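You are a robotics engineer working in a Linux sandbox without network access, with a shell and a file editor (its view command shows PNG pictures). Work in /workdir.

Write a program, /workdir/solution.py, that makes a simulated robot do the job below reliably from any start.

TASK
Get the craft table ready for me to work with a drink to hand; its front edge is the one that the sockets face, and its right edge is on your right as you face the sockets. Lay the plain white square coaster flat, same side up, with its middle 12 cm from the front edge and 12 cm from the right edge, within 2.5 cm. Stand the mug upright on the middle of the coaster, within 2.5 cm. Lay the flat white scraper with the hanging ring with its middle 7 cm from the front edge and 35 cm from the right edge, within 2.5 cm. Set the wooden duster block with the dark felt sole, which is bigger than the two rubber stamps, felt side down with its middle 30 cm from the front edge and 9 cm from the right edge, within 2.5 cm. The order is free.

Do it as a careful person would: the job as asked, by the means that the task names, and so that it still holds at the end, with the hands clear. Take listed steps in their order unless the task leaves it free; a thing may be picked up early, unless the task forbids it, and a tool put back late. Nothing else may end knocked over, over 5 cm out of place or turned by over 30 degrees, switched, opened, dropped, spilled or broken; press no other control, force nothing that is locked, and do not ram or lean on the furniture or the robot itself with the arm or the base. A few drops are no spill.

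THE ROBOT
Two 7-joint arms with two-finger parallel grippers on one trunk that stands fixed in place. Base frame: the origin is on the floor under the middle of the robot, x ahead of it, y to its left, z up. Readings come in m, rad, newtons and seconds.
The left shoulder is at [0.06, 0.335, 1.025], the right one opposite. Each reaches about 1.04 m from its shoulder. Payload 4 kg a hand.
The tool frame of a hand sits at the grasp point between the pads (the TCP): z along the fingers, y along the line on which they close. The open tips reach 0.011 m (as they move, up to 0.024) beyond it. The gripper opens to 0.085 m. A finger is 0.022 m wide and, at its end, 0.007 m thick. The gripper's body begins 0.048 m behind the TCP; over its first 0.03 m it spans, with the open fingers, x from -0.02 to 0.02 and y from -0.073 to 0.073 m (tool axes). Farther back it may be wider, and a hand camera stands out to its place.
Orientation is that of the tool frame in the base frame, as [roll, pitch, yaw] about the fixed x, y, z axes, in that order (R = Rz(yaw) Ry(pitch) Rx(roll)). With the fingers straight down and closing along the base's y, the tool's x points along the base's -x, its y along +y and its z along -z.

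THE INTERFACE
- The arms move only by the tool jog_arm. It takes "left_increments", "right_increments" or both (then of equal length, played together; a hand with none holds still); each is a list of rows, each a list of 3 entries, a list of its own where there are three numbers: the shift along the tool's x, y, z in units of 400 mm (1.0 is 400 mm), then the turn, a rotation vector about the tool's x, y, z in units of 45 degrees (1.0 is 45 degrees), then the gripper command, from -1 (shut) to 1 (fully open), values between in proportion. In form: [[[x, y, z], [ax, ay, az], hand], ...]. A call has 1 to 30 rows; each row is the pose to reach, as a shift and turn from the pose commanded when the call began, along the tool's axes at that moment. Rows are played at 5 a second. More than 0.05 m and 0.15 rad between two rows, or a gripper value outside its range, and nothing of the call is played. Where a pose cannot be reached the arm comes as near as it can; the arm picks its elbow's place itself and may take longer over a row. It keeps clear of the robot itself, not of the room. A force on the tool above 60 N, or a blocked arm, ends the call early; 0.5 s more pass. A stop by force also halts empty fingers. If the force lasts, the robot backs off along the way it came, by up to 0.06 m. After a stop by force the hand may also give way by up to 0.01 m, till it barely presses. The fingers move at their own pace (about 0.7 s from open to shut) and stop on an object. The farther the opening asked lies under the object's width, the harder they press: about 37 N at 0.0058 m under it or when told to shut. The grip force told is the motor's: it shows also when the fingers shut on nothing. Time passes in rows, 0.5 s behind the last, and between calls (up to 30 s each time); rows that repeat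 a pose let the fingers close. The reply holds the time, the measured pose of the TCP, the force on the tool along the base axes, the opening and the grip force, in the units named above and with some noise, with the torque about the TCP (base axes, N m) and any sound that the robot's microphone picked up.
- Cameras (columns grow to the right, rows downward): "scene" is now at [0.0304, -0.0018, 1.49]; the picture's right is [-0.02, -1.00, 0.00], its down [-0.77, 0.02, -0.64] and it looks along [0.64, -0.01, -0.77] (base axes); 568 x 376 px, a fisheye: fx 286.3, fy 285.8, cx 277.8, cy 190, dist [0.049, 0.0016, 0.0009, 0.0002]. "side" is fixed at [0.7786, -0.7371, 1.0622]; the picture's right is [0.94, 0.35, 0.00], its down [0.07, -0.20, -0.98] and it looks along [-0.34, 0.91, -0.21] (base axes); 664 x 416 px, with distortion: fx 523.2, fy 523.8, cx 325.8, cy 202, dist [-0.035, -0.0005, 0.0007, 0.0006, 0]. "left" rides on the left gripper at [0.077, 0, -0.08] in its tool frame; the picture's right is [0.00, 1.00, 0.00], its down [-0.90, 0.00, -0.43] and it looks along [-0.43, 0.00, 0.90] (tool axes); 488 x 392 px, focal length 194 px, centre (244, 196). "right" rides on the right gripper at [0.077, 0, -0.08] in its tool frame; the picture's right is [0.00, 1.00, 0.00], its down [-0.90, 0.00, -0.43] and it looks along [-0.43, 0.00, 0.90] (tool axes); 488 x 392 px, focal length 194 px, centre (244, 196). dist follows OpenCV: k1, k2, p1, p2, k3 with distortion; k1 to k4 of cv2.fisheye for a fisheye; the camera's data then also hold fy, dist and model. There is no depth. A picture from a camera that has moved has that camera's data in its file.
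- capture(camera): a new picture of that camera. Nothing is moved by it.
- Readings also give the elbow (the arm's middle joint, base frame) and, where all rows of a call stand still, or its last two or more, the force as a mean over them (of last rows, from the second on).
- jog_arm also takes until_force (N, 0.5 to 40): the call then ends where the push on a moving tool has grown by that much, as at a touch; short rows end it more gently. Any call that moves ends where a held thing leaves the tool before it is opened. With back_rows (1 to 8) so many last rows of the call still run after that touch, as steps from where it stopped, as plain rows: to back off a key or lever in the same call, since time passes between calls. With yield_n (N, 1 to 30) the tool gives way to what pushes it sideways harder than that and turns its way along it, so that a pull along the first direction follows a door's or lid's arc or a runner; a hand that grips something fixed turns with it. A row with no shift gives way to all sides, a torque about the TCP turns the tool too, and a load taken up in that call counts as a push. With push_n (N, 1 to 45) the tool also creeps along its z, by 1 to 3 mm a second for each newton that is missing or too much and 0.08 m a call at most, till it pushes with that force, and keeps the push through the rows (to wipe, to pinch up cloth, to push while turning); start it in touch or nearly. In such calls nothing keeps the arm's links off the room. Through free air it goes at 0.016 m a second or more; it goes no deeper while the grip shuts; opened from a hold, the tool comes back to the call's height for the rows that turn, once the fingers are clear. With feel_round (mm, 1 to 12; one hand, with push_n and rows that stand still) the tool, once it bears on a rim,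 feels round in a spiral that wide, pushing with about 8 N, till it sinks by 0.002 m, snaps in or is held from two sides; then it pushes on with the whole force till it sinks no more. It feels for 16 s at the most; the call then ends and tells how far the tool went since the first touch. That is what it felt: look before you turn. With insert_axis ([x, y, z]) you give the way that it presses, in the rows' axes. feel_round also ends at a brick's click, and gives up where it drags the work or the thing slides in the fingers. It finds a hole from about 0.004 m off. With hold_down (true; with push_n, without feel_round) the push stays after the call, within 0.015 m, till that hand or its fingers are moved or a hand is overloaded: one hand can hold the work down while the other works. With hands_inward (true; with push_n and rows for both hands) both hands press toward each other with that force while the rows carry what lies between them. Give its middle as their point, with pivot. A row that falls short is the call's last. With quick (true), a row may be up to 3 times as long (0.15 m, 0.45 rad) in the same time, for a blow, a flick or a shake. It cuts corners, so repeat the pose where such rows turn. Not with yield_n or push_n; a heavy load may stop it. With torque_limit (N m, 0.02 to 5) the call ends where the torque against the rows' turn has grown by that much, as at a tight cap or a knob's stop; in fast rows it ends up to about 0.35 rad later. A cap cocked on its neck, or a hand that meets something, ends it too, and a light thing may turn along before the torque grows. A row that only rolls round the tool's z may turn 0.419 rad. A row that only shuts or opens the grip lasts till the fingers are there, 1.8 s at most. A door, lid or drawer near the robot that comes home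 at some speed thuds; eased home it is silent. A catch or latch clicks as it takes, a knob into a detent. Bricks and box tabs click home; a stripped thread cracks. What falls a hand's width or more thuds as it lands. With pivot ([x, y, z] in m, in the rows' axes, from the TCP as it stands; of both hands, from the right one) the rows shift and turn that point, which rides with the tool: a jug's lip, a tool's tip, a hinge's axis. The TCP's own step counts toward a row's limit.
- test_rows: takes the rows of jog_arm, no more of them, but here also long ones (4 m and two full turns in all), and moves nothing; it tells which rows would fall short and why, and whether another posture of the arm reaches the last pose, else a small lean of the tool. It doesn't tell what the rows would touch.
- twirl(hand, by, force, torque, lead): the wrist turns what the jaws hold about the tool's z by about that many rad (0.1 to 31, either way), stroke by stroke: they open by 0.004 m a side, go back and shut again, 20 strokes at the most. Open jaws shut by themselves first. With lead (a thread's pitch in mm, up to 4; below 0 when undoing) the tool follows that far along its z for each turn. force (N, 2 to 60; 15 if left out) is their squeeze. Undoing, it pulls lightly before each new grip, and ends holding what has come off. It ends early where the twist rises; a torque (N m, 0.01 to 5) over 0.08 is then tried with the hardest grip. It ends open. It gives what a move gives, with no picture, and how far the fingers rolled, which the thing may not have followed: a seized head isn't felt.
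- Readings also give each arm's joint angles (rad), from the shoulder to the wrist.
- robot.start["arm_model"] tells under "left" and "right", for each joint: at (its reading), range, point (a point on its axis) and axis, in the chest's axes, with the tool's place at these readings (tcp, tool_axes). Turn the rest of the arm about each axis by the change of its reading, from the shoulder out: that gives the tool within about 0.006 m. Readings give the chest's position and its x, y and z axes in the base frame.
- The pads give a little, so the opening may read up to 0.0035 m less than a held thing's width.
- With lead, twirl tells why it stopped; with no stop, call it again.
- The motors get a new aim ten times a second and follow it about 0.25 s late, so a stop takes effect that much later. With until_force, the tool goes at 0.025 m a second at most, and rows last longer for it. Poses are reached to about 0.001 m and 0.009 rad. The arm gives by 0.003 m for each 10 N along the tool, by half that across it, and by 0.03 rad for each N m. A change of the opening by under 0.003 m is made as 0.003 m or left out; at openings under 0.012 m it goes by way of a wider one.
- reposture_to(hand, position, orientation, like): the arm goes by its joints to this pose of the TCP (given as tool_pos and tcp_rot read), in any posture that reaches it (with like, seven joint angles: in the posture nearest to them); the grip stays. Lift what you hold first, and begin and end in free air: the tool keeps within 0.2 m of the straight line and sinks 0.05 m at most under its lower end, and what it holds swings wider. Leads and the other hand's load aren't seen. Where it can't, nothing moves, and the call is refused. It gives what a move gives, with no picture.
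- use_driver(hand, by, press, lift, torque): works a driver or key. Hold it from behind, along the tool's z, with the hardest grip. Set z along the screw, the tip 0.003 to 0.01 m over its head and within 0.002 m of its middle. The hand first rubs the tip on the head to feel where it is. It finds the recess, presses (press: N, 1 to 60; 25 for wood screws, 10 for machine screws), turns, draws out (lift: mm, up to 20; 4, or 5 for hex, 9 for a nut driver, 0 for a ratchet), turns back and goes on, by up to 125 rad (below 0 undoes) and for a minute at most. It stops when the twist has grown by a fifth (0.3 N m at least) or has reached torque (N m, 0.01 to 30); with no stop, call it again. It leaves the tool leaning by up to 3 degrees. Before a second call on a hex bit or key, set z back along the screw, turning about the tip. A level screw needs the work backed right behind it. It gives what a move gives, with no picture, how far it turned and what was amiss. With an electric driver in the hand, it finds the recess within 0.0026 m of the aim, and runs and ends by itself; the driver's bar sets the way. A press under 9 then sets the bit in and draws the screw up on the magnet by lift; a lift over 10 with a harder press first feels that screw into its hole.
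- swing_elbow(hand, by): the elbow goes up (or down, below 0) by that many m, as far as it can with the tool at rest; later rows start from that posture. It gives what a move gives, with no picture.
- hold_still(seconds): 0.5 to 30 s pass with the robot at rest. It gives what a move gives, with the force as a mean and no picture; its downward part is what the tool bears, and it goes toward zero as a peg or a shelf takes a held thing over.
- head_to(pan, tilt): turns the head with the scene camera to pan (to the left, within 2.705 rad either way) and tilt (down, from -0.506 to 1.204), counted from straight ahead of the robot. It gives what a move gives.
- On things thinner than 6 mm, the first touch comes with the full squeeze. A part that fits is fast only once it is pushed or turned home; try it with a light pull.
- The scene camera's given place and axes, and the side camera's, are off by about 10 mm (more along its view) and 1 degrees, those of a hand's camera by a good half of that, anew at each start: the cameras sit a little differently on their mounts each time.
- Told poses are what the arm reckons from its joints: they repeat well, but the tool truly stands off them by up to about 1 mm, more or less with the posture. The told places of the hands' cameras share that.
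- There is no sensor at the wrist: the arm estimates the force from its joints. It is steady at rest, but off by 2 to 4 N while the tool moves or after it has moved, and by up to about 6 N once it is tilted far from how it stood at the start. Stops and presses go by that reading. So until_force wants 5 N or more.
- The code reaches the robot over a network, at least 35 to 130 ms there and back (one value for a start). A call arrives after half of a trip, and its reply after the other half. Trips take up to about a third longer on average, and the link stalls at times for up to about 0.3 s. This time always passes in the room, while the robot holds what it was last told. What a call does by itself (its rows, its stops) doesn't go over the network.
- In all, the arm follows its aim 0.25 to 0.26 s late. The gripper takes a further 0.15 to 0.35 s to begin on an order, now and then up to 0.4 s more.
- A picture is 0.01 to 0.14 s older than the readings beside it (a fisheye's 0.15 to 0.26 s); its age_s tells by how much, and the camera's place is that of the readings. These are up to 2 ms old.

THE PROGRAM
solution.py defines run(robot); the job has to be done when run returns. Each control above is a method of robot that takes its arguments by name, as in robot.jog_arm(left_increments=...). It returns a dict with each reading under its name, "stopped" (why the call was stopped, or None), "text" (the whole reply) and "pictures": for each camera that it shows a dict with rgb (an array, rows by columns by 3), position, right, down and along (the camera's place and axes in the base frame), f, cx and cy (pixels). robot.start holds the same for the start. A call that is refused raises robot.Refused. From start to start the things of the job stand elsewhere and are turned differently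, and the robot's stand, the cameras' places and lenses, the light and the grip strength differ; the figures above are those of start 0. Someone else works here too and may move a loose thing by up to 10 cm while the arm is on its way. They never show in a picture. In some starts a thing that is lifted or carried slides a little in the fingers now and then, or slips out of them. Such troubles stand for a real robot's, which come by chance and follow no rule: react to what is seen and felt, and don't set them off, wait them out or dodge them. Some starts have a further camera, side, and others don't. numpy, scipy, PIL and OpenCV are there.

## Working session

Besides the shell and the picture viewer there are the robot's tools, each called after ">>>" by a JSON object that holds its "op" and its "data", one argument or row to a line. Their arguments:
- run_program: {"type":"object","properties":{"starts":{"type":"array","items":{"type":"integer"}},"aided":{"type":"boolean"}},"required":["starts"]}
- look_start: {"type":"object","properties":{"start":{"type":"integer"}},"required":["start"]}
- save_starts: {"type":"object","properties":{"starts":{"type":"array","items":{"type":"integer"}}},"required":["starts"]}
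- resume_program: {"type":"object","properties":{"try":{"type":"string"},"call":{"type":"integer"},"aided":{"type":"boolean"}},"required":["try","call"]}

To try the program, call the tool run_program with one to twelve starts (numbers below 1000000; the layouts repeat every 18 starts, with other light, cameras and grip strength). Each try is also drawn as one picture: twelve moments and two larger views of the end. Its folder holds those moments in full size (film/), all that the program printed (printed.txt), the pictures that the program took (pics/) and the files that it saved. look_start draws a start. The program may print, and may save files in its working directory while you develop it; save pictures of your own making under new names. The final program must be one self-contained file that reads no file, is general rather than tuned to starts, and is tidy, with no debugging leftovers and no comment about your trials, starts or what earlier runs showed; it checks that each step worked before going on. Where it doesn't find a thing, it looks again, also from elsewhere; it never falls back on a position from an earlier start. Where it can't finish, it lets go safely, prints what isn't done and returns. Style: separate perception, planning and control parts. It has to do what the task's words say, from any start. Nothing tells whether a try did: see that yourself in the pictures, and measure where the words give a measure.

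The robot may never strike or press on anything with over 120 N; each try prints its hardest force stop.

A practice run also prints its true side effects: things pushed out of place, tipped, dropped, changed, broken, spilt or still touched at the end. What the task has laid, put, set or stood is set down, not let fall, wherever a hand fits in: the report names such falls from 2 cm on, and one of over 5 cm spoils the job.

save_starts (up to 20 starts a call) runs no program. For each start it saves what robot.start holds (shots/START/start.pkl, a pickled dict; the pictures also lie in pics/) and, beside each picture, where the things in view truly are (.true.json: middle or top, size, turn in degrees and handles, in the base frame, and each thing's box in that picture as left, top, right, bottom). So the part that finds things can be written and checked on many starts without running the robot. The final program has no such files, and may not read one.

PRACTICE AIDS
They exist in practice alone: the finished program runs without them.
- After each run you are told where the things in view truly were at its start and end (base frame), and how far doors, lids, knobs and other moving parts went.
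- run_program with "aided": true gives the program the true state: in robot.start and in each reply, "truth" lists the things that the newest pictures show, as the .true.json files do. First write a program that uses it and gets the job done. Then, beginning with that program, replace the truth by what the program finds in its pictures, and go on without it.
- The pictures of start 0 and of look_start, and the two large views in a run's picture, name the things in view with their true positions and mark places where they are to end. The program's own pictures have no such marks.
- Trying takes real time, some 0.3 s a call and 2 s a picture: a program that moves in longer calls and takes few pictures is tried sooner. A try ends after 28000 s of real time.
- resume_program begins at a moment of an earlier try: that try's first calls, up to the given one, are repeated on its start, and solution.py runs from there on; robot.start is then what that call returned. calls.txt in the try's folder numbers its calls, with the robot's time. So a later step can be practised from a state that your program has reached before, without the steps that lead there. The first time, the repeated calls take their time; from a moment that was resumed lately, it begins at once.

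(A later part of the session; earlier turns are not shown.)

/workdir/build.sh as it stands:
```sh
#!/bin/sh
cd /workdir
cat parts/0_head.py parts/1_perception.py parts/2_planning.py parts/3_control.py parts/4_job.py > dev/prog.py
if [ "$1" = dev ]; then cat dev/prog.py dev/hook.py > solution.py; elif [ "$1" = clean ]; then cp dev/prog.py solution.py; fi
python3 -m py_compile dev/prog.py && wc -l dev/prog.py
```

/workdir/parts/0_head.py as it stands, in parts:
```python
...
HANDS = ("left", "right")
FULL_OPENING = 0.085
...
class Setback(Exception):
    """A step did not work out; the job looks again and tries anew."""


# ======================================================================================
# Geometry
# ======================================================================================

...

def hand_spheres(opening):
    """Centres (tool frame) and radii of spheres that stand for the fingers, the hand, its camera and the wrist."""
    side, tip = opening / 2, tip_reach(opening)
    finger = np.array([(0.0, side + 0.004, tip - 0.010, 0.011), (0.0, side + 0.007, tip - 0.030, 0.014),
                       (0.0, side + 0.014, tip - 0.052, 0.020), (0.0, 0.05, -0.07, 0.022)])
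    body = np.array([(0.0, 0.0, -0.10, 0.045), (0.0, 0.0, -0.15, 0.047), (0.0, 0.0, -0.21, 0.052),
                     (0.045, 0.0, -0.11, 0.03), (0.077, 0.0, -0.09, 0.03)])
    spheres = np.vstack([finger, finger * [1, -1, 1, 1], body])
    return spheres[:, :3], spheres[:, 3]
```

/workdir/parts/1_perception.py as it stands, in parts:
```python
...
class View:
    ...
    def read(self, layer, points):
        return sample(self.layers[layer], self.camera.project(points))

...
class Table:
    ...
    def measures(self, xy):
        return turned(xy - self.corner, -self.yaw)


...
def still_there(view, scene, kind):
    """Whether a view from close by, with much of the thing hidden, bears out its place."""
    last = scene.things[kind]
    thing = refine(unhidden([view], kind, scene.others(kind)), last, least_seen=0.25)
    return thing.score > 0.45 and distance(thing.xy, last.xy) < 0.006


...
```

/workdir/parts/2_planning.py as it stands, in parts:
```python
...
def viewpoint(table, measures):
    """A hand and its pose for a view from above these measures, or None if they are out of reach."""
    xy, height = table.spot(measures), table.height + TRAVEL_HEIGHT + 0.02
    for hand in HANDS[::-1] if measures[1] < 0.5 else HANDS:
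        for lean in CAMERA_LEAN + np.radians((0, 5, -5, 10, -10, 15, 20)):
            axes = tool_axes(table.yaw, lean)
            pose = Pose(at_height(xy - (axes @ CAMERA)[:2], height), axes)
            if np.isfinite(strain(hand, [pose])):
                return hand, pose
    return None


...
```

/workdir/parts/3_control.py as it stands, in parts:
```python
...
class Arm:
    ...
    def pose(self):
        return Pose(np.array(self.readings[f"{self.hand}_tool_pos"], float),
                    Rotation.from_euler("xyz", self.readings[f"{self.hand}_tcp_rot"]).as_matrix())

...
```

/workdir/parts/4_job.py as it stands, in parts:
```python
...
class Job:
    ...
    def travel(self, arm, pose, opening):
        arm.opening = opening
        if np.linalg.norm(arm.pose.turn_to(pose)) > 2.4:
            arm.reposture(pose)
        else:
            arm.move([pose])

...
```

```bash
cd /workdir; cat parts/3_control.py parts/4_job.py; cat dev/hook.py
```

```text
# ======================================================================================
# Control
# ======================================================================================

TRAVEL_PACE, CARRY_PACE, FEELING_PACE = 0.042, 0.016, 0.005     # longest shift from one row to the next
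TURN_PACE = 0.12
ROWS_A_CALL = 27
TOUCH_FORCE = 6.0
SLIDE_FORCE = 9.0
RESTING = {"left": Pose(np.array([0.46, 0.55, 1.06]), tool_axes(0.0, CAMERA_LEAN)),
           "right": Pose(np.array([0.46, -0.52, 1.06]), tool_axes(0.0, CAMERA_LEAN))}
POSTURES = {"left": [0.0, 0.4, 0.0, 1.7, 0.0, 0.7, 0.0], "right": [0.0, 0.4, -0.5, 1.7, 0.0, 0.7, 0.0]}


class Arm:
    """One arm with its gripper and its camera."""

    def __init__(self, robot, hand):
        self.robot, self.hand = robot, hand
        self.readings = robot.start
        self.opening = FULL_OPENING     # as commanded
        self.hold = None                # of the thing that the fingers are shut on

    @property
    def pose(self):
        return Pose(np.array(self.readings[f"{self.hand}_tool_pos"], float),
                    Rotation.from_euler("xyz", self.readings[f"{self.hand}_tcp_rot"]).as_matrix())

    @property
    def width(self):
        return self.readings[f"{self.hand}_gripper_width"]

    def _rows(self, poses):
        here = self.pose
        return {f"{self.hand}_increments": [
            [((pose.position - here.position) @ here.axes / 0.4).tolist(),
             (here.turn_to(pose) / (np.pi / 4)).tolist(), 2 * self.opening / FULL_OPENING - 1] for pose in poses]}

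    def _play(self, poses, **options):
        self.readings = self.robot.jog_arm(**self._rows(poses), **options)
        return self.readings["stopped"]

    def _follow(self, poses, pace, **options):
        """Go through the poses, starting and ending gently; returns why the arm stopped early, if it did."""
        poses = [self.pose, *poses]
        marks = np.cumsum([0.0] + [max(distance(a.position, b.position) / pace,
                                       np.linalg.norm(a.turn_to(b)) / TURN_PACE, 1e-3)
                                   for a, b in itertools.pairwise(poses)])
        turning = Slerp(marks, Rotation.from_matrix([pose.axes for pose in poses]))
        calls = int(1.5 * marks[-1] / ROWS_A_CALL) + 1
        for begin, end in itertools.pairwise(np.linspace(0.0, marks[-1], calls + 1)):
            share = np.linspace(0.0, 1.0, int(1.5 * (end - begin)) + 2)[1:]
            at = np.minimum(begin + (end - begin) * share ** 2 * (3 - 2 * share), marks[-1])
            rows = list(map(Pose, interpolate([pose.position for pose in poses], marks, at), turning(at).as_matrix()))
            if stopped := self._play(rows + rows[-1:], **options):
                return stopped
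            if distance(self.pose.position, rows[-1].position) > 0.012 \
                    or np.linalg.norm(self.pose.turn_to(rows[-1])) > 0.06:
                raise Setback(f"the {self.hand} arm fell short")
        return None

    def move(self, poses, pace=TRAVEL_PACE, **options):
        if stopped := self._follow(poses, pace, **options):
            raise Setback(stopped)

    def can_reach(self, poses):
        return "fall short" not in self.robot.test_rows(**self._rows(poses))["text"]

    def reposture(self, pose):
        """Go to a pose with the elbow up and the wrist in the middle of its range."""
        self.readings = self.robot.reposture_to(
            hand=self.hand, position=pose.position.tolist(), like=POSTURES[self.hand],
            orientation=Rotation.from_matrix(pose.axes).as_euler("xyz").tolist())

    def lower(self, height, beyond=0.0):
        """Go straight down to a height, or a little beyond, until something is felt; returns whether it was.

        The force reading wanders, so a touch well above the height has to be felt twice.
        """
        for _ in range(2):
            felt = self._follow([self.pose.at(height - beyond)], FEELING_PACE, until_force=TOUCH_FORCE)
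            if self.pose.height < height + 0.004:
                break
        return bool(felt)

    def touch_down(self, height):
        """Feel for a surface that the hand should meet at about this height."""
        if not self.lower(height, beyond=0.012):
            raise Setback(f"the {self.hand} hand felt nothing under it")

    def slide(self, poses):
        """Go through the poses while pressing down."""
        self.move(poses, CARRY_PACE, push_n=SLIDE_FORCE, insert_axis=(-UP @ self.pose.axes).tolist())

    def set_opening(self, opening):
        self.opening = opening
        self._play([self.pose] * 2)

    def shut_on(self, hold):
        self.hold = hold
        self.set_opening(0.0)
        self.check_grip()

    def check_grip(self):
        if not max(self.hold.width - 0.007, 0.003) < self.width < self.hold.width + 0.009:
            raise Setback(f"the {self.hand} hand does not hold what it should")

    def release(self):
        self.set_opening(max(self.hold.opening, min(self.width + 0.02, FULL_OPENING)))
        self.hold = None

    def withdraw(self, height):
        """Set down whatever is held, let go and rise to a height."""
        if self.hold:
            self.set_opening(0.0)
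            if self.width > 0.002:
                self.lower(self.pose.height - 0.05)
                self.release()
            self.hold = None
        if self.pose.height < height - 0.01:
            self.move([self.pose.at(height)])

    def shot(self):
        picture = self.robot.capture(camera=self.hand)["pictures"][self.hand]
        camera = Camera(np.array(picture["position"], float),
                        np.column_stack([picture["right"], picture["down"], picture["along"]]),
                        picture["f"], np.array([picture["cx"], picture["cy"]], float))
        return Shot(self.hand, np.asarray(picture["rgb"]), camera, self.pose, self.width)


# ======================================================================================
# The job
# ======================================================================================

FIRST_LOOKS = ((0.52, -0.22, 1.06), (0.60, -0.40, 1.10), (0.42, -0.10, 1.15), (0.45, -0.50, 1.15))
USUAL_TABLE_HEIGHT = 0.75
MOST_ATTEMPTS = 14
MOST_MOVES = 30


class Job:
    """Looks, moves one thing at a time and looks again, until a fresh survey shows all in place."""

    def __init__(self, robot):
        self.troubles = (Setback, robot.Refused)
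        self.arms = {hand: Arm(robot, hand) for hand in HANDS}
        self.mounts = {}
        self.table = None
        self.scene = None
        self.moves_left = MOST_MOVES

    def work(self):
        """Returns whether a last survey showed the job done."""
        for attempt in range(MOST_ATTEMPTS):
            try:
                self.survey(attempt)
                if not undone(self.scene) or not self.moves_left:
                    return not undone(self.scene)
                self.arrange()
            except self.troubles as trouble:
                print(f"Looking again: {trouble}")
                self.withdraw()
        return False

    def finish(self):
        self.withdraw()
        for hand in HANDS:
            with contextlib.suppress(*self.troubles):
                self.rest(hand)

    def withdraw(self):
        height = (self.table.height if self.table else USUAL_TABLE_HEIGHT) + TRAVEL_HEIGHT
        for arm in self.arms.values():
            with contextlib.suppress(*self.troubles):
                arm.withdraw(height)

    def rest(self, hand):
        """Take a hand out of the other's way."""
        arm = self.arms[hand]
        if distance(arm.pose.position, RESTING[hand].position) > 0.02:
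            self.travel(arm, RESTING[hand], FULL_OPENING)

    def travel(self, arm, pose, opening):
        arm.opening = opening
        if np.linalg.norm(arm.pose.turn_to(pose)) > 2.4:
            arm.reposture(pose)
        else:
            arm.move([pose])

    def take_arm(self, hand):
        """The arm of this hand, once the other one is out of its way."""
        self.rest("left" if hand == "right" else "right")
        return self.arms[hand]

    def view(self, shot):
        return View(shot, self.mounts[shot.hand])

    def shots_from(self, table, stations):
        """A picture from above each station that can be reached."""
        viewpoints = filter(None, (viewpoint(table, station) for station in stations))
        shots = []
        for hand, pose in sorted(viewpoints, key=lambda entry: (entry[0] == "left", entry[1].position[1])):
            arm = self.take_arm(hand)
            self.travel(arm, pose, FULL_OPENING)
            shots.append(arm.shot())
        return shots

    def views_from(self, stations):
        return [self.view(shot) for shot in self.shots_from(self.table, stations)]

    def get_bearings(self, attempt):
        """Find the table and where the cameras truly sit; returns the views that were taken for it."""
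        arm = self.take_arm("right")
        position = np.array(FIRST_LOOKS[attempt % len(FIRST_LOOKS)])
        self.travel(arm, Pose(position, tool_axes(0.0, CAMERA_LEAN)), FULL_OPENING)
        first = arm.shot()
        rough = spot_table(View(first, np.zeros(6)), USUAL_TABLE_HEIGHT)
        if rough is None:
            raise Setback("the table's corner is not in sight")
        shots = self.shots_from(rough, overview_stations(attempt))
        self.table, self.mounts = calibrate(shots, rough)
        return [self.view(shot) for shot in [first, *shots]]

    def survey(self, attempt):
        """Find all things afresh: near their last places, failing that all over the table, then from elsewhere."""
        known = self.scene.things if self.scene else {}
        views = []
        if len(known) == len(JOB):
            views = self.views_from(close_stations(self.table, known.values()))
            things = recognise(views, self.table, known)
            if len(things) == len(JOB):
                self.scene = self.scene.having(*things)
                return
        views += self.views_from(overview_stations(attempt)) if self.table else self.get_bearings(attempt)
        things = recognise(views, self.table, known)
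        if len(things) < len(JOB):
            views += self.views_from(overview_stations(attempt + 1) + (-0.05, 0.12))
            things = recognise(views, self.table, known)
        self.scene = Scene(self.table, Clutter(views, self.table, things), {}).having(*things)

    def arrange(self):
        while undone(self.scene) and self.moves_left:
            self.moves_left -= 1
            self.make(self.choose_move())

    def choose_move(self):
        for move in next_moves(self.scene)[:20]:
            if self.take_arm(move.grip.hand).can_reach(move.poses(self.table)):
                return move
        raise Setback("no way is open for the " + " or the ".join(kind.name for kind in undone(self.scene)))

    def sight(self, arm, kind):
        """Look at a thing from where the hand is, and note its place."""
        thing = track(self.view(arm.shot()), self.scene, kind)
        if thing is None:
            raise Setback(f"the {kind.name} is not where it was")
        self.scene = self.scene.having(thing)
        return self.scene.things[kind]

    def close_in(self, arm, move):
        """Bring the fingers just above the thing, by eye; returns it, or None if it has left the planned place."""
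        grip, planned = move.grip, move.start
        self.travel(arm, grip.hover(planned, self.table), HOLDS[planned.kind].opening)
        last = None
        for _ in range(5):
            thing = self.sight(arm, planned.kind)
            if distance(thing.xy, planned.xy) > 0.012 or abs(wrapped(thing.yaw - planned.yaw)) > 0.3:
                break
            arm.move([grip.ready(thing)])
            if last and distance(thing.xy, last.xy) < 0.003:
                return thing
            last = thing
        arm.withdraw(self.table.height + TRAVEL_HEIGHT)
        return None

    def come_down(self, arm, thing, pose):
        """Lower the fingers to their pose on the thing, and see that it is still there."""
        if thing.kind in (COASTER, SCRAPER):
            arm.touch_down(pose.height - 0.002)
        else:
            arm.lower(pose.height)
        if arm.pose.height > pose.height + 0.007:
            raise Setback(f"the fingers met something on their way down to the {thing.kind.name}")
        if thing.kind is SCRAPER:
            arm.move([arm.pose.shifted(0.004 * UP)])
        if not still_there(self.view(arm.shot()), self.scene, thing.kind):
            raise Setback(f"the {thing.kind.name} is not at the fingers")

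    def carry(self, arm, move, offset):
        """Pick a thing up, carry it low along its path and set it down."""
        grip, kind = move.grip, move.start.kind
        arm.shut_on(HOLDS[kind])
        for stretch in move.stretches(7 if kind is MUG else len(move.path)):
            arm.move([grip.pose(thing).shifted(offset) for thing in stretch], CARRY_PACE)
            arm.check_grip()
            if kind is MUG:
                offset = offset - sag(self.view(arm.shot()), stretch[-1])
        if kind is MUG:
            arm.move([grip.pose(move.path[-1]).shifted(offset)], CARRY_PACE)
        arm.touch_down(grip.pose(move.end).shifted(offset).height)
        arm.release()

    def make(self, move):
        """Do one move and see where it has left the thing."""
        grip, arm = move.grip, self.arms[move.grip.hand]
        thing = self.close_in(arm, move)
        if thing is None:
            return
        move = move.starting_from(thing)
        self.come_down(arm, thing, grip.pose(thing))
        offset = arm.pose.position - grip.pose(thing).position
        if thing.kind is COASTER:
            arm.slide([grip.pose(each).shifted(offset) for each in move.path[1:]])
        else:
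            self.carry(arm, move, offset)
        self.scene = self.scene.having(move.end)
        arm.move([arm.pose.at(grip.ready(move.end).height)], CARRY_PACE)
        self.travel(arm, grip.hover(move.end, self.table), FULL_OPENING)
        self.sight(arm, thing.kind)


def run(robot):
    job = Job(robot)
    try:
        done = job.work()
    finally:
        job.finish()
    if done:
        print("The coaster, the mug, the scraper and the duster are in place.")
    elif missing := undone(job.scene):
        print("Not done: " + ", ".join(f"the {kind.name} is not in its place" for kind in missing) + ".")
    else:
        print("Not done: the last look to confirm the places failed.")


# ---------------------------------------------------------------- development hook
import pickle, time, traceback
_N={'blank coaster':COASTER,'scraper':SCRAPER,'felt duster block':DUSTER,'printed mug':MUG}
_K={}; _LOG=[]; _OUT=[]; _S={'tag':''}
def _true(kind):
    t=next((_K[n] for n,k in _N.items() if k is kind and n in _K),None)
    if t is None: return None
    xy=np.array(t['centre'][:2]); yaw=np.radians(t['yaw'])
    if kind is MUG: xy=xy-0.0185*direction(yaw)
    if kind is SCRAPER: yaw+=np.pi/2
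    return Thing(kind,xy,yaw,t['foot_top_z'][0],t.get('tilt',0))
def _err(th):
    t=_true(th.kind)
    if t is None: return f"{th.kind.name[0]}:{th.score:.2f}"
    p=th.kind.period or 2*np.pi
    return f"{th.kind.name[0]}:{th.score:.2f}/{distance(th.xy,t.xy)*1000:.0f}mm/{np.degrees((th.yaw-t.yaw+p/2)%p-p/2):.0f}"
def _say(s): _OUT.append(s)
class _R:
    def __init__(s,r): s._r=r; s.start=r.start; s.Refused=r.Refused; s.t=0; s.n=0
    def __getattr__(s,name):
        f=getattr(s._r,name)
        def g(**kw):
            s.n+=1
            try: r=f(**kw)
            except s.Refused as e: _say(f'REFUSED {name} {e}'); raise
            s.last=r; s.t=r.get('time',s.t)
            for t in r.get('truth',[]): _K[t['name']]=t
            if name=='test_rows' and 'fall short' in r['text']: _say('TEST '+r['text'][:200])
            if name=='jog_arm':
                h=next(k for k in kw if 'increments' in k)[:-11]
                _say(f"  {s.n} t{s.t} {h[0]} n{len(kw[h+'_increments'])} {np.round(r[h+'_tool_pos'],4).tolist()} w{r[h+'_gripper_width']} g{r[h+'_grip_force']} F{r[h+'_wrist_force']} {[k for k in kw if 'incr' not in k]} {(r['stopped'] or '')[:70]}")
            return r
        return g
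_shot=Arm.shot
def _shot2(self):
    s=_shot(self); r=self.robot.last; p=dict(r['pictures'][self.hand]); p['rgb']=cv2.imencode('.png',p['rgb'])[1]
    _LOG.append(dict(tag=_S['tag'],hand=self.hand,pic=p,truth={t['name']:t for t in r.get('truth',[])},known=dict(_K),pose=(s.tool.position,s.tool.axes),w=s.opening,n=self.robot.n))
    return s
Arm.shot=_shot2
_brief=[]
def _b(s): _say(s); _brief.append(s)
def _wrap(name,report):
    f=globals()[name]
    def g(*a,**k):
        try: r=f(*a,**k)
        except Setback as e: _LOG[-1]['tag']=name; raise
        report(r,*a); return r
    globals()[name]=g
def _tag(name,kind,exp): _LOG[-1].update(tag=name,kind=kind.name,expected=(exp.xy,exp.yaw,exp.foot))
def _r_track(r,v,scene,kind):
    _tag('track',kind,scene.things[kind]); _say('track '+(_err(r) if r else kind.name+' NONE')+(f' moved {distance(r.xy,scene.things[kind].xy)*1000:.0f}' if r else ''))
    if r is None or distance(r.xy,scene.things[kind].xy)>0.012: _brief.append('['+_OUT[-1]+']')
def _r_still(r,v,scene,kind):
    _tag('still',kind,scene.things[kind]); t=refine(unhidden([v],kind,scene.others(kind)),scene.things[kind],least_seen=0.25)
    _say(f'still {r} {_err(t)} moved {distance(t.xy,scene.things[kind].xy)*1000:.0f}')
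def _r_sag(r,v,exp):
    _tag('sag',MUG,exp); t=_true(MUG)
    _say(f"sag {np.round(r*1000,1)}"+(f" true {np.round((t.base-exp.base)*1000,1)} tilt {t.score}" if t else ''))
_wrap('track',_r_track); _wrap('still_there',_r_still); _wrap('sag',_r_sag)
_wrap('recognise',lambda r,*a:_b('<'+' '.join(_err(t) for t in r)+'>'))
_wrap('calibrate',lambda r,*a:_b(f'z{r[0].height*1000-740:.1f}'))
_make=Job.make
def _make2(self,m):
    g=m.grip; _brief.append(f"{m.start.kind.name[0]}{g.hand[0].upper()}")
    _say(f"MOVE {m.start.kind.name} {g.hand} h{np.degrees(wrapped(m.start.yaw+g.heading)):.0f} l{np.degrees(g.lean):.0f} t{np.degrees(m.end.yaw-m.start.yaw):.0f} {np.round(self.table.measures(m.start.xy),3)} -> {np.round(self.table.measures(m.end.xy),3)}")
    _make(self,m)
Job.make=_make2
_run=run; _print=print
def print(*a): _b('!'+' '.join(map(str,a))[:110]+'!')
def run(robot):
    R=_R(robot)
    try: _run(R)
    except Exception: _b(traceback.format_exc())
    if 'craft table top' in _K:
        X=np.array(_K['craft table top']['top'][:2])-[0.42,0.76]; c=lambda n:np.array(_K[n]['centre'][:2])
        _b('ERR '+' '.join(f"{k.name[0]}{distance(c(n),X+GOALS[k] if k in GOALS else c('blank coaster'))*1000:.0f}" for n,k in _N.items())+f" axis{distance(_true(MUG).xy,c('blank coaster'))*1000:.0f}")
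    pickle.dump(_LOG,open('log.pkl','wb')); open('trace.txt','w').write('\n'.join(_OUT)+'\n')
    _print(' '.join(_brief),f't{R.t} pics{len(_LOG)}')
```

```bash
cd /workdir; ./build.sh dev; cd dev; cat p2.py; time python3 p2.py 1 6 2>&1 | tail -40
```

```text
1339 dev/prog.py
__name__='x'; exec(open('/workdir/dev/p1.py').read())
rng=np.random.default_rng(int(sys.argv[1])); S=[scene_of(i) for i in range(18)]; ims=[]; n=0; bad=0
while n<int(sys.argv[2]):
    i=rng.integers(18); s=S[i]; k=JOB[rng.choice(4,p=[.15,.35,.15,.35])]; t=s.things[k]
    t=replace(t,xy=t.xy+rng.uniform(0.04,0.1)*direction(rng.uniform(0,7)),yaw=t.yaw+rng.normal(0,0.15))
    m=s.table.measures(t.xy)
    if m.min()<0.03 or min(g for g,_ in room(s,k,t.xy[None],t.yaw))<0.0: continue
    s=s.having(t); n+=1; moves,txt=play(s)
    if 'FAIL' in txt or len(moves)>7:
        bad+=1; print(i,k.name,np.round(m*1000),txt); im=draw(s,moves); cv2.putText(im,str(i),(3,15),0,0.5,(0,0,0)); ims.append(im)
print(n,bad)
if ims:
    ims=ims[:18]
    while len(ims)%3: ims.append(ims[0]*0)
    cv2.imwrite(f't{sys.argv[1]}.png',np.vstack([np.hstack(ims[k:k+3]) for k in range(0,len(ims),3)]))
6 0
real	0m24.916s
user	0m24.697s
sys	0m0.730s
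```

>>> {"op": "run_program", "data": {
  "starts": [45,46,47,48,49,50,51,52],
  "aided": true
}}

```text
start 45: the program ran to its end; ended at 212 s after 115 calls; force stops 0; side effects: none; picture: runs/008_start45/film.png
truly, at the start (base frame, m): blank coaster middle [0.505, 0.443, 0.744], turned -144.0 degrees; craft table top top [0.87, 0.36, 0.74], turned -90.0 degrees; printed mug middle [0.665, 0.309, 0.787], turned -90.0 degrees; scraper middle [0.681, -0.172, 0.744], turned -93.0 degrees; felt duster block middle [0.765, -0.135, 0.756], turned -1.0 degrees; rubber stamp middle [0.76, 0.32, 0.754], turned -84.0 degrees; kraft gift box middle [0.76, 0.18, 0.755], turned -87.0 degrees; rubber stamp middle [0.765, 0.4, 0.754], turned -83.0 degrees; embossing folder with copper foil middle [0.765, -0.01, 0.744], turned -90.0 degrees
truly, at the end (base frame, m): blank coaster middle [0.566, -0.284, 0.744], turned -180.0 degrees; craft table top top [0.87, 0.36, 0.74], turned -90.0 degrees; printed mug middle [0.56, -0.295, 0.795], turned -112.0 degrees; scraper middle [0.519, -0.05, 0.744], turned -93.0 degrees; felt duster block middle [0.751, -0.31, 0.756], turned -1.0 degrees; powdered gift tag middle [0.76, 0.599, 0.743], turned -85.0 degrees
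truly, parts that move: embossing press crank turns from 0 (shut) to 1130 (open) degrees: 0 at the start, 0 to 0 on the way, 0 at the end; embossing press roller yoke slides from 0 (shut) to 4 (open) mm: -0 at the start, -0 to -0 on the way, -0 at the end; embossing press pressure roller turns from 0 (shut) to 360 (open) degrees: 0 at the start, 0 to 0 on the way, 0 at the end; sealing wax pot power switch turns from -12 (shut) to 12 (open) degrees: -12 at the start, -12 to -12 on the way, -12 at the end; embossing heat tool power switch turns from -12 (shut) to 12 (open) degrees: -12 at the start, -12 to -12 on the way, -12 at the end; embossing press bed slides from 0 (shut) to 235 (open) mm: 0 at the start, 0 to 0 on the way, 0 at the end
z0.2 <m:0.98/1mm/0 d:0.98/2mm/-0 c:0.98/1mm/0 s:0.96/0mm/0> dR cL cR sR mL <m:0.92/0mm/1 d:0.98/1mm/-0 c:0.88/1mm/-0 s:0.96/0mm/0> !The coaster, the mug, the scraper and the duster are in place.! ERR c6 s1 d1 m13 axis6 t211.9 pics36

start 46: the program ran to its end; ended at 241 s after 131 calls; force stops 0; side effects: none; picture: runs/008_start46/film.png
truly, at the start (base frame, m): blank coaster middle [0.579, 0.521, 0.744], turned -147.0 degrees; craft table top top [0.82, 0.46, 0.74], turned -90.0 degrees; printed mug middle [0.494, 0.211, 0.787], turned -90.0 degrees; scraper middle [0.631, -0.072, 0.744], turned -93.0 degrees; felt duster block middle [0.715, -0.035, 0.756], turned -1.0 degrees; kraft gift box middle [0.71, 0.28, 0.755], turned -87.0 degrees; rubber stamp middle [0.71, 0.42, 0.754], turned -84.0 degrees; rubber stamp middle [0.715, 0.5, 0.754], turned -83.0 degrees; embossing folder with copper foil middle [0.715, 0.09, 0.744], turned -90.0 degrees; embossing press crank middle [0.878, -0.035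, 0.863], turned to 0.0 degrees (shut 0.0, open 1130.0); open red ink pad middle [0.83, 0.38, 0.747], turned -90.0 degrees; open blue ink pad middle [0.83, 0.26, 0.747], turned -90.0 degrees; sealing wax block middle [0.71, 0.595, 0.746], turned -65.0 degrees; sealing wax block middle [0.7, 0.635, 0.746], turned -90.0 degrees; sealing wax pot power switch middle [0.916, 0.285, 0.762], turned to -12.0 degrees (shut -12.0, open 12.0)
truly, at the end (base frame, m): blank coaster middle [0.518, -0.182, 0.744], turned -173.0 degrees; craft table top top [0.82, 0.46, 0.74], turned -90.0 degrees; printed mug middle [0.517, -0.193, 0.795], turned -77.0 degrees; scraper middle [0.469, 0.051, 0.744], turned -93.0 degrees; felt duster block middle [0.701, -0.211, 0.756], turned 0.0 degrees; rubber stamp middle [0.715, 0.5, 0.754], turned -83.0 degrees; sealing wax block middle [0.71, 0.595, 0.746], turned -65.0 degrees; sealing wax block middle [0.7, 0.635, 0.746], turned -90.0 degrees; rubber stamp middle [0.71, 0.42, 0.754], turned -84.0 degrees; powdered gift tag middle [0.71, 0.699, 0.743], turned -85.0 degrees
truly, parts that move: embossing press crank turns from 0 (shut) to 1130 (open) degrees: 0 at the start, 0 to 0 on the way, 0 at the end; sealing wax pot power switch turns from -12 (shut) to 12 (open) degrees: -12 at the start, -12 to -12 on the way, -12 at the end; embossing press pressure knob turns from 0 (shut) to 120 (open) degrees: 0 at the start, 0 to 0 on the way, 0 at the end; embossing press roller yoke slides from 0 (shut) to 4 (open) mm: -0 at the start, -0 to -0 on the way, -0 at the end; embossing heat tool power switch turns from -12 (shut) to 12 (open) degrees: -12 at the start, -12 to -12 on the way, -12 at the end; embossing press pressure roller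 turns from 0 (shut) to 360 (open) degrees: 0 at the start, 0 to 0 on the way, 0 at the end; embossing press bed slides from 0 (shut) to 235 (open) mm: 0 at the start, 0 to 0 on the way, 0 at the end
z0.1 <m:0.99/1mm/0 d:0.99/3mm/0 c:0.98/1mm/0 s:0.91/1mm/0> dR mL cL cR sL mL <m:0.91/1mm/2 d:0.98/2mm/-1 c:0.82/1mm/1 s:0.93/1mm/0> !The coaster, the mug, the scraper and the duster are in place.! ERR c3 s1 d1 m11 axis9 t240.8 pics41

start 47: the program ran to its end; ended at 441 s after 253 calls; force stops 0; side effects: none; picture: runs/008_start47/film.png
truly, at the start (base frame, m): blank coaster middle [0.579, 0.493, 0.744], turned -111.0 degrees; craft table top top [0.87, 0.41, 0.74], turned -90.0 degrees; printed mug middle [0.506, -0.036, 0.787], turned -90.0 degrees; scraper middle [0.681, -0.122, 0.744], turned -93.0 degrees; felt duster block middle [0.765, -0.085, 0.756], turned -1.0 degrees; kraft gift box middle [0.76, 0.23, 0.755], turned -87.0 degrees; rubber stamp middle [0.76, 0.37, 0.754], turned -84.0 degrees; embossing folder with copper foil middle [0.765, 0.04, 0.744], turned -90.0 degrees; rubber stamp middle [0.765, 0.45, 0.754], turned -83.0 degrees
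truly, at the end (base frame, m): blank coaster middle [0.573, -0.228, 0.744], turned -118.0 degrees; craft table top top [0.87, 0.41, 0.74], turned -90.0 degrees; printed mug middle [0.576, -0.241, 0.795], turned -86.0 degrees; scraper middle [0.52, -0.001, 0.744], turned -93.0 degrees; felt duster block middle [0.752, -0.261, 0.756], turned 0.0 degrees; sealing wax block middle [0.75, 0.585, 0.746], turned -90.0 degrees; sealing wax block middle [0.76, 0.545, 0.746], turned -65.0 degrees; rubber stamp middle [0.765, 0.45, 0.754], turned -83.0 degrees; powdered gift tag middle [0.76, 0.649, 0.743], turned -85.0 degrees
truly, parts that move: embossing press crank turns from 0 (shut) to 1130 (open) degrees: 0 at the start, 0 to 0 on the way, 0 at the end; embossing press pressure knob turns from 0 (shut) to 120 (open) degrees: 0 at the start, 0 to 0 on the way, 0 at the end; embossing press roller yoke slides from 0 (shut) to 4 (open) mm: -0 at the start, -0 to -0 on the way, -0 at the end; embossing press pressure roller turns from 0 (shut) to 360 (open) degrees: 0 at the start, 0 to 0 on the way, 0 at the end; sealing wax pot power switch turns from -12 (shut) to 12 (open) degrees: -12 at the start, -12 to -12 on the way, -12 at the end; embossing heat tool power switch turns from -12 (shut) to 12 (open) degrees: -12 at the start, -12 to -12 on the way, -12 at the end; embossing press bed slides from 0 (shut) to 235 (open) mm: 0 at the start, 0 to 0 on the way, 0 at the end
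z2.3 <m:0.95/3mm/0 d:0.94/0mm/1 c:0.98/2mm/0 s:0.82/2mm/1> dR mL cL cR [track c:0.98/2mm/1 moved 63] cL cR mR sR !Looking again: the right arm fell short! !Looking again: the right arm fell short! !Looking again: the right arm fell short! !Looking again: the right arm fell short! !Looking again: the right arm fell short! !Looking again: the right arm fell short! !Looking again: the right arm fell short! !Looking again: the right arm fell short! !Looking again: the right arm fell short! !Looking again: the right arm fell short! !Looking again: the right arm fell short! !Looking again: the right arm fell short! !Looking again: the right arm fell short! !Not done: the last look to confirm the places failed.! ERR c4 s1 d2 m13 axis6 t441.4 pics93

start 48: the program ran to its end; ended at 249 s after 148 calls; force stops 0; side effects: none; picture: runs/008_start48/film.png
truly, at the start (base frame, m): blank coaster middle [0.603, 0.236, 0.744], turned -125.0 degrees; craft table top top [0.87, 0.36, 0.74], turned -90.0 degrees; printed mug middle [0.55, -0.042, 0.787], turned -90.0 degrees; scraper middle [0.681, -0.172, 0.744], turned -93.0 degrees; felt duster block middle [0.765, -0.135, 0.756], turned -1.0 degrees
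truly, at the end (base frame, m): blank coaster middle [0.57, -0.277, 0.744], turned -130.0 degrees; craft table top top [0.87, 0.36, 0.74], turned -90.0 degrees; printed mug middle [0.573, -0.286, 0.795], turned -86.0 degrees; scraper middle [0.521, -0.051, 0.744], turned -93.0 degrees; felt duster block middle [0.752, -0.31, 0.756], turned 6.0 degrees; sealing wax block middle [0.75, 0.535, 0.746], turned -90.0 degrees; sealing wax block middle [0.76, 0.495, 0.746], turned -65.0 degrees; powdered gift tag middle [0.76, 0.599, 0.743], turned -85.0 degrees
truly, parts that move: embossing press crank turns from 0 (shut) to 1130 (open) degrees: 0 at the start, 0 to 0 on the way, 0 at the end; embossing press pressure knob turns from 0 (shut) to 120 (open) degrees: 0 at the start, 0 to 0 on the way, 0 at the end; embossing press roller yoke slides from 0 (shut) to 4 (open) mm: -0 at the start, -0 to -0 on the way, -0 at the end; embossing press pressure roller turns from 0 (shut) to 360 (open) degrees: 0 at the start, 0 to 0 on the way, 0 at the end; sealing wax pot power switch turns from -12 (shut) to 12 (open) degrees: -12 at the start, -12 to -12 on the way, -12 at the end; embossing heat tool power switch turns from -12 (shut) to 12 (open) degrees: -12 at the start, -12 to -12 on the way, -12 at the end; embossing press bed slides from 0 (shut) to 235 (open) mm: 0 at the start, 0 to 0 on the way, 0 at the end
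z1.1 <m:0.99/1mm/0 d:0.96/0mm/0 c:0.97/1mm/0 s:0.89/1mm/0> dR !Looking again: stopped in row 8 (right hand): the held thing left the tool; the commanded pose is now the meas! <m:0.99/0mm/0 d:0.93/1mm/0 c:0.97/1mm/0 s:0.95/2mm/-0> dR mL cL cR mR sR <m:0.91/1mm/2 d:0.98/1mm/0 c:0.78/1mm/-1 s:0.96/2mm/0> !The coaster, the mug, the scraper and the duster are in place.! ERR c3 s1 d2 m9 axis10 t248.8 pics47

start 49: the program ran to its end; ended at 222 s after 129 calls; force stops 0; side effects: none; picture: runs/008_start49/film.png
truly, at the start (base frame, m): blank coaster middle [0.603, 0.286, 0.744], turned 106.0 degrees; craft table top top [0.92, 0.36, 0.74], turned -90.0 degrees; printed mug middle [0.627, 0.094, 0.787], turned -90.0 degrees; scraper middle [0.731, -0.172, 0.744], turned -93.0 degrees; felt duster block middle [0.815, -0.135, 0.756], turned -1.0 degrees; kraft gift box middle [0.81, 0.18, 0.755], turned -87.0 degrees; rubber stamp middle [0.81, 0.32, 0.754], turned -84.0 degrees
truly, at the end (base frame, m): blank coaster middle [0.619, -0.282, 0.744], turned 113.0 degrees; craft table top top [0.92, 0.36, 0.74], turned -90.0 degrees; printed mug middle [0.629, -0.289, 0.795], turned -73.0 degrees; scraper middle [0.569, -0.05, 0.744], turned -93.0 degrees; felt duster block middle [0.8, -0.309, 0.756], turned 0.0 degrees
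truly, parts that move: embossing press crank turns from 0 (shut) to 1130 (open) degrees: 0 at the start, 0 to 0 on the way, 0 at the end; embossing press roller yoke slides from 0 (shut) to 4 (open) mm: -0 at the start, -0 to -0 on the way, -0 at the end; embossing press pressure roller turns from 0 (shut) to 360 (open) degrees: 0 at the start, 0 to 0 on the way, 0 at the end; sealing wax pot power switch turns from -12 (shut) to 12 (open) degrees: -12 at the start, -12 to -12 on the way, -12 at the end; embossing heat tool power switch turns from -12 (shut) to 12 (open) degrees: -12 at the start, -12 to -12 on the way, -12 at the end; embossing press bed slides from 0 (shut) to 235 (open) mm: 0 at the start, 0 to 0 on the way, 0 at the end
z1.2 <m:0.95/0mm/0 d:0.98/1mm/0 c:0.98/1mm/0 s:0.95/0mm/0> dR mL cL cR sR mR <m:0.91/0mm/4 d:0.95/0mm/-1 c:0.82/0mm/-1 s:0.97/1mm/0> !The coaster, the mug, the scraper and the duster are in place.! ERR c2 s1 d1 m12 axis12 t221.5 pics41

start 50: the program ran to its end; ended at 226 s after 135 calls; force stops 0; side effects: none; picture: runs/008_start50/film.png
truly, at the start (base frame, m): blank coaster middle [0.656, 0.405, 0.744], turned 113.0 degrees; craft table top top [0.92, 0.41, 0.74], turned -90.0 degrees; printed mug middle [0.64, 0.227, 0.787], turned -90.0 degrees; scraper middle [0.731, -0.122, 0.744], turned -93.0 degrees; felt duster block middle [0.815, -0.085, 0.756], turned -1.0 degrees; kraft gift box middle [0.81, 0.23, 0.755], turned -87.0 degrees; rubber stamp middle [0.81, 0.37, 0.754], turned -84.0 degrees
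truly, at the end (base frame, m): blank coaster middle [0.619, -0.229, 0.744], turned 106.0 degrees; craft table top top [0.92, 0.41, 0.74], turned -90.0 degrees; printed mug middle [0.613, -0.24, 0.795], turned -112.0 degrees; scraper middle [0.57, 0.0, 0.744], turned -93.0 degrees; felt duster block middle [0.8, -0.26, 0.756], turned 0.0 degrees
truly, parts that move: embossing press crank turns from 0 (shut) to 1130 (open) degrees: 0 at the start, 0 to 0 on the way, 0 at the end; embossing press pressure knob turns from 0 (shut) to 120 (open) degrees: 0 at the start, 0 to 0 on the way, 0 at the end; embossing press roller yoke slides from 0 (shut) to 4 (open) mm: -0 at the start, -0 to -0 on the way, -0 at the end; embossing press pressure roller turns from 0 (shut) to 360 (open) degrees: 0 at the start, 0 to 0 on the way, 0 at the end; embossing press bed slides from 0 (shut) to 235 (open) mm: 0 at the start, 0 to 0 on the way, 0 at the end; sealing wax pot power switch turns from -12 (shut) to 12 (open) degrees: -12 at the start, -12 to -12 on the way, -12 at the end; embossing heat tool power switch turns from -12 (shut) to 12 (open) degrees: -12 at the start, -12 to -12 on the way, -12 at the end
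z0.1 <m:0.92/2mm/24 d:0.98/2mm/0 c:0.99/2mm/-0 s:0.95/0mm/0> dR [track d:0.99/0mm/-0 moved 63] dR mL cL cR sR mR <m:0.90/1mm/1 d:0.98/1mm/-0 c:0.86/1mm/1 s:0.95/1mm/-0> !The coaster, the mug, the scraper and the duster are in place.! ERR c1 s0 d0 m13 axis6 t226.1 pics43

start 51: the program ran to its end; ended at 226 s after 127 calls; force stops 0; side effects: none; picture: runs/008_start51/film.png
truly, at the start (base frame, m): blank coaster middle [0.589, 0.472, 0.744], turned 47.0 degrees; craft table top top [0.92, 0.36, 0.74], turned -90.0 degrees; printed mug middle [0.582, -0.095, 0.787], turned -90.0 degrees; scraper middle [0.731, -0.172, 0.744], turned -93.0 degrees; felt duster block middle [0.815, -0.135, 0.756], turned -1.0 degrees; kraft gift box middle [0.81, 0.18, 0.755], turned -87.0 degrees; rubber stamp middle [0.81, 0.32, 0.754], turned -84.0 degrees
truly, at the end (base frame, m): blank coaster middle [0.617, -0.283, 0.744], turned 39.0 degrees; craft table top top [0.92, 0.36, 0.74], turned -90.0 degrees; printed mug middle [0.622, -0.295, 0.795], turned -76.0 degrees; scraper middle [0.571, -0.051, 0.744], turned -93.0 degrees; felt duster block middle [0.802, -0.311, 0.756], turned 0.0 degrees
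truly, parts that move: embossing press crank turns from 0 (shut) to 1130 (open) degrees: 0 at the start, 0 to 0 on the way, 0 at the end; embossing press pressure knob turns from 0 (shut) to 120 (open) degrees: 0 at the start, 0 to 0 on the way, 0 at the end; embossing press roller yoke slides from 0 (shut) to 4 (open) mm: -0 at the start, -0 to -0 on the way, -0 at the end; embossing press pressure roller turns from 0 (shut) to 360 (open) degrees: 0 at the start, 0 to 0 on the way, 0 at the end; sealing wax pot power switch turns from -12 (shut) to 12 (open) degrees: -12 at the start, -12 to -12 on the way, -12 at the end; embossing heat tool power switch turns from -12 (shut) to 12 (open) degrees: -12 at the start, -12 to -12 on the way, -12 at the end; embossing press bed slides from 0 (shut) to 235 (open) mm: 0 at the start, 0 to 0 on the way, 0 at the end
z1.7 <m:0.99/0mm/0 d:0.97/1mm/1 c:0.98/1mm/-0 s:0.95/1mm/0> dR mR cL cR mR sR <m:0.92/1mm/1 d:0.97/0mm/-1 c:0.78/1mm/0 s:0.95/2mm/-0> !The coaster, the mug, the scraper and the duster are in place.! ERR c4 s1 d2 m13 axis6 t225.6 pics40

start 52: the program ran to its end; ended at 384 s after 235 calls; force stops 0; side effects: none; picture: runs/008_start52/film.png
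truly, at the start (base frame, m): blank coaster middle [0.478, 0.494, 0.744], turned 33.0 degrees; craft table top top [0.82, 0.41, 0.74], turned -90.0 degrees; printed mug middle [0.531, 0.136, 0.787], turned -90.0 degrees; scraper middle [0.631, -0.122, 0.744], turned -93.0 degrees; felt duster block middle [0.715, -0.085, 0.756], turned -1.0 degrees; kraft gift box middle [0.71, 0.23, 0.755], turned -87.0 degrees; embossing folder with copper foil middle [0.715, 0.04, 0.744], turned -90.0 degrees; rubber stamp middle [0.71, 0.37, 0.754], turned -84.0 degrees; embossing press crank middle [0.878, -0.085, 0.863], turned to 0.0 degrees (shut 0.0, open 1130.0); rubber stamp middle [0.715, 0.45, 0.754], turned -83.0 degrees; open blue ink pad middle [0.83, 0.21, 0.747], turned -90.0 degrees; open red ink pad middle [0.83, 0.33, 0.747], turned -90.0 degrees; sealing wax block middle [0.71, 0.545, 0.746], turned -65.0 degrees
truly, at the end (base frame, m): blank coaster middle [0.521, -0.23, 0.744], turned 64.0 degrees; craft table top top [0.82, 0.41, 0.74], turned -90.0 degrees; printed mug middle [0.52, -0.243, 0.795], turned -91.0 degrees; scraper middle [0.471, 0.0, 0.744], turned -93.0 degrees; felt duster block middle [0.702, -0.262, 0.756], turned 0.0 degrees; sealing wax block middle [0.7, 0.585, 0.746], turned -90.0 degrees; sealing wax block middle [0.71, 0.545, 0.746], turned -65.0 degrees; rubber stamp middle [0.715, 0.45, 0.754], turned -83.0 degrees; powdered gift tag middle [0.71, 0.649, 0.743], turned -85.0 degrees; rubber stamp middle [0.71, 0.37, 0.754], turned -84.0 degrees; backing disc middle [0.705, 0.72, 0.742], turned -90.0 degrees
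truly, parts that move: embossing press crank turns from 0 (shut) to 1130 (open) degrees: 0 at the start, 0 to 0 on the way, 0 at the end; embossing press pressure knob turns from 0 (shut) to 120 (open) degrees: 0 at the start, 0 to 0 on the way, 0 at the end; embossing press roller yoke slides from 0 (shut) to 4 (open) mm: -0 at the start, -0 to -0 on the way, -0 at the end; embossing press pressure roller turns from 0 (shut) to 360 (open) degrees: 0 at the start, 0 to 0 on the way, 0 at the end; sealing wax pot power switch turns from -12 (shut) to 12 (open) degrees: -12 at the start, -12 to -12 on the way, -12 at the end; embossing heat tool power switch turns from -12 (shut) to 12 (open) degrees: -12 at the start, -12 to -12 on the way, -12 at the end; embossing press bed slides from 0 (shut) to 235 (open) mm: 0 at the start, 0 to 0 on the way, 0 at the end
z1.7 <m:0.99/0mm/0 d:0.99/1mm/1 c:0.97/1mm/-1 s:0.94/1mm/0> dR mL cL cR sR mR !Looking again: the right arm fell short! !Looking again: the right arm fell short! !Looking again: the right arm fell short! !Looking again: the right arm fell short! !Looking again: the right arm fell short! !Looking again: the right arm fell short! !Looking again: the right arm fell short! !Looking again: the right arm fell short! !Looking again: the right arm fell short! !Looking again: the right arm fell short! !Looking again: the right arm fell short! !Looking again: the right arm fell short! !Looking again: the right arm fell short! !Not done: the last look to confirm the places failed.! ERR c1 s1 d3 m13 axis6 t384.3 pics87
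```

```bash
cd /workdir; grep -n -B6 -A8 -m2 "fell short" runs/008_start47/trace.txt | cut -c1-170; echo; grep -n -B6 -A3 -m2 "fell short" runs/008_start52/trace.txt | cut -c1-170; sed -n 130,140p runs/008_start47/calls.txt | cut -c1-300
```

```text
130-track s:0.94/2mm/0 moved 2
131-  136 t251.9 r n16 [0.6277, -0.372, 0.9428] w0.0848 g0.0 F[1.4, -0.5, -1.7] [] 
132-  138 t254.3 r n8 [0.4493, -0.3313, 0.9416] w0.0848 g0.1 F[2.3, -0.5, -0.7] [] 
133-  140 t257.4 r n11 [0.628, -0.1522, 0.9422] w0.0848 g0.0 F[0.0, -0.8, -1.1] [] 
134-  142 t259.8 r n8 [0.4489, -0.1141, 0.9421] w0.0848 g0.0 F[1.3, 0.5, 0.0] [] 
135-  144 t262.4 r n9 [0.4468, 0.0663, 0.9419] w0.0848 g0.2 F[0.0, -0.9, -1.3] [] 
136:!Looking again: the right arm fell short!
137-  145 t266.7 r n18 [0.6293, -0.3723, 0.9434] w0.0848 g0.1 F[2.3, -0.1, -0.9] [] 
138-  147 t269.1 r n8 [0.4491, -0.3315, 0.9421] w0.0848 g0.1 F[1.4, -0.6, -0.8] [] 
139-  149 t272.2 r n11 [0.6279, -0.152, 0.9428] w0.0848 g0.1 F[2.1, -0.7, -0.2] [] 
140-  151 t274.6 r n8 [0.4491, -0.1133, 0.9426] w0.0848 g0.1 F[1.8, -1.4, -2.1] [] 
141-  153 t276.9 r n9 [0.4461, 0.0694, 0.9422] w0.0848 g0.1 F[1.7, -0.3, -1.1] [] 
142:!Looking again: the right arm fell short!
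143-  154 t281.4 r n19 [0.6278, -0.3721, 0.9399] w0.0848 g0.0 F[1.2, -1.4, -0.6] [] 
144-  156 t283.9 r n8 [0.4491, -0.3329, 0.9422] w0.0848 g0.0 F[0.8, -0.7, -0.3] [] 
145-  158 t286.9 r n11 [0.6278, -0.1525, 0.9432] w0.0848 g0.0 F[-0.1, -1.4, -1.7] [] 
146-  160 t289.3 r n8 [0.4501, -0.1123, 0.9421] w0.0848 g0.0 F[2.2, -1.0, -1.1] [] 
147-  162 t291.5 r n9 [0.4466, 0.0671, 0.9411] w0.0848 g0.1 F[0.6, -0.4, -1.0] [] 
148-!Looking again: the right arm fell short!
149-  163 t295.7 r n18 [0.6268, -0.3734, 0.9424] w0.0848 g0.1 F[1.1, -1.7, -0.5] [] 
150-  165 t298.2 r n8 [0.4495, -0.3323, 0.9429] w0.0848 g0.1 F[0.9, -0.5, -0.9] [] 

112-track m:0.98/1mm/1 moved 1
113-  118 t202.1 r n8 [0.5775, -0.3703, 0.9418] w0.0853 g0.0 F[0.1, -2.2, 0.6] [] 
114-  120 t204.4 r n8 [0.3961, -0.3334, 0.9403] w0.0853 g0.1 F[0.1, -1.3, 1.2] [] 
115-  122 t207.3 r n11 [0.5764, -0.1516, 0.9412] w0.0853 g0.1 F[-2.2, -1.4, 0.1] [] 
116-  124 t210.0 r n8 [0.3955, -0.1154, 0.9416] w0.0853 g0.0 F[0.5, 0.7, 2.8] [] 
117-  126 t212.5 r n10 [0.3966, 0.0655, 0.9411] w0.0853 g0.0 F[-0.6, -2.6, 0.6] [] 
118:!Looking again: the right arm fell short!
119-  127 t216.7 r n18 [0.577, -0.3711, 0.9429] w0.0853 g0.1 F[0.5, 0.9, 1.2] [] 
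120-  129 t219.0 r n8 [0.3956, -0.3348, 0.9415] w0.0853 g0.1 F[0.1, -1.1, 0.5] [] 
121-  131 t221.9 r n11 [0.5768, -0.1516, 0.9418] w0.0853 g0.1 F[-1.5, -4.1, 0.3] [] 
122-  133 t224.2 r n8 [0.3959, -0.1146, 0.9419] w0.0853 g0.1 F[1.0, -1.8, 0.5] [] 
123-  135 t226.4 r n9 [0.3951, 0.067, 0.9413] w0.0853 g0.0 F[-3.3, -1.1, 0.8] [] 
124:!Looking again: the right arm fell short!
125-  136 t230.6 r n18 [0.5771, -0.3716, 0.9427] w0.0853 g0.1 F[-0.7, -1.2, 1.4] [] 
126-  138 t232.9 r n8 [0.3963, -0.3326, 0.9408] w0.0853 g0.1 F[0.6, -0.8, 1.5] [] 
127-  140 t235.8 r n11 [0.5782, -0.1529, 0.941] w0.0853 g0.1 F[-1.5, -1.0, 2.0] [] 
130 240.3 s jog_arm
131 242.4 s jog_arm
132 243.8 s jog_arm
133 245.3 s jog_arm
134 247.3 s jog_arm
135 247.5 s capture
136 251.9 s jog_arm
137 252.1 s capture
138 254.3 s jog_arm
139 254.5 s capture
140 257.4 s jog_arm
```

```bash
cd /workdir; python3 - <<'E'
import re
def sub(f,a,b):
    s=open(f).read(); assert s.count(a)==1,(f,a,s.count(a)); open(f,'w').write(s.replace(a,b))
sub('parts/0_head.py','''    """A step did not work out; the job looks again and tries anew."""
''','''    """A step did not work out; the job looks again and tries anew."""


class OutOfReach(Setback):
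    """An arm has not come all the way to a pose."""
''')
sub('parts/0_head.py','''palm]




def hand_spheres''','''palm]


def hand_spheres''')
sub('parts/3_control.py','raise Setback(f"the {self.hand} arm fell short")','raise OutOfReach(f"the {self.hand} arm fell short")')
sub('parts/2_planning.py','for hand in HANDS[::-1] if measures[1] < 0.5 else HANDS:','for hand in HANDS[::-1] if xy[1] < 0.03 else HANDS:')
sub('parts/4_job.py','''        """A picture from above each station that can be reached."""''','''        """A picture from above each station, or from as near to it as an arm gets."""''')
sub('parts/4_job.py','''            self.travel(arm, pose, FULL_OPENING)
            shots.append''','''            with contextlib.suppress(OutOfReach):
                self.travel(arm, pose, FULL_OPENING)
            shots.append''')
sub('parts/1_perception.py','thing.score > 0.45 and','thing.score > 0.52 and')
E
./build.sh dev; cd dev; nproc; (for i in 1 2 3; do timeout 550 python3 p2.py 1$i 70 > p2_$i.txt 2>&1 & done; wait); cat p2_?.txt | cut -c1-200
```

```text
1342 dev/prog.py
2
17 duster [316. 308.] FAIL ['duster'] 32.2s mL(h-15,l32,t0) cL(h0,l25,t0) cL(h-30,l33,t0) sL(h-3,l39,t0) mL(h-15,l32,t0)
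70 1
0 scraper [174. 164.] ok 18.7s dR(h-1,l28,t0) sR(h5,l25,t0) mL(h-15,l32,t0) cL(h-15,l25,t0) cL(h-30,l25,t0) cR(h15,l25,t0) sR(h5,l25,t0) mL(h-15,l32,t-23)
70 1
17 mug [203. 366.] ok 2.7s mL(h-15,l32,t0) cL(h0,l25,t0) cL(h-30,l33,t0) mL(h-15,l32,t0) dL(h-1,l45,t0) sL(h-3,l32,t0) dL(h-1,l34,t0) dR(h-1,l34,t0)
70 1
```

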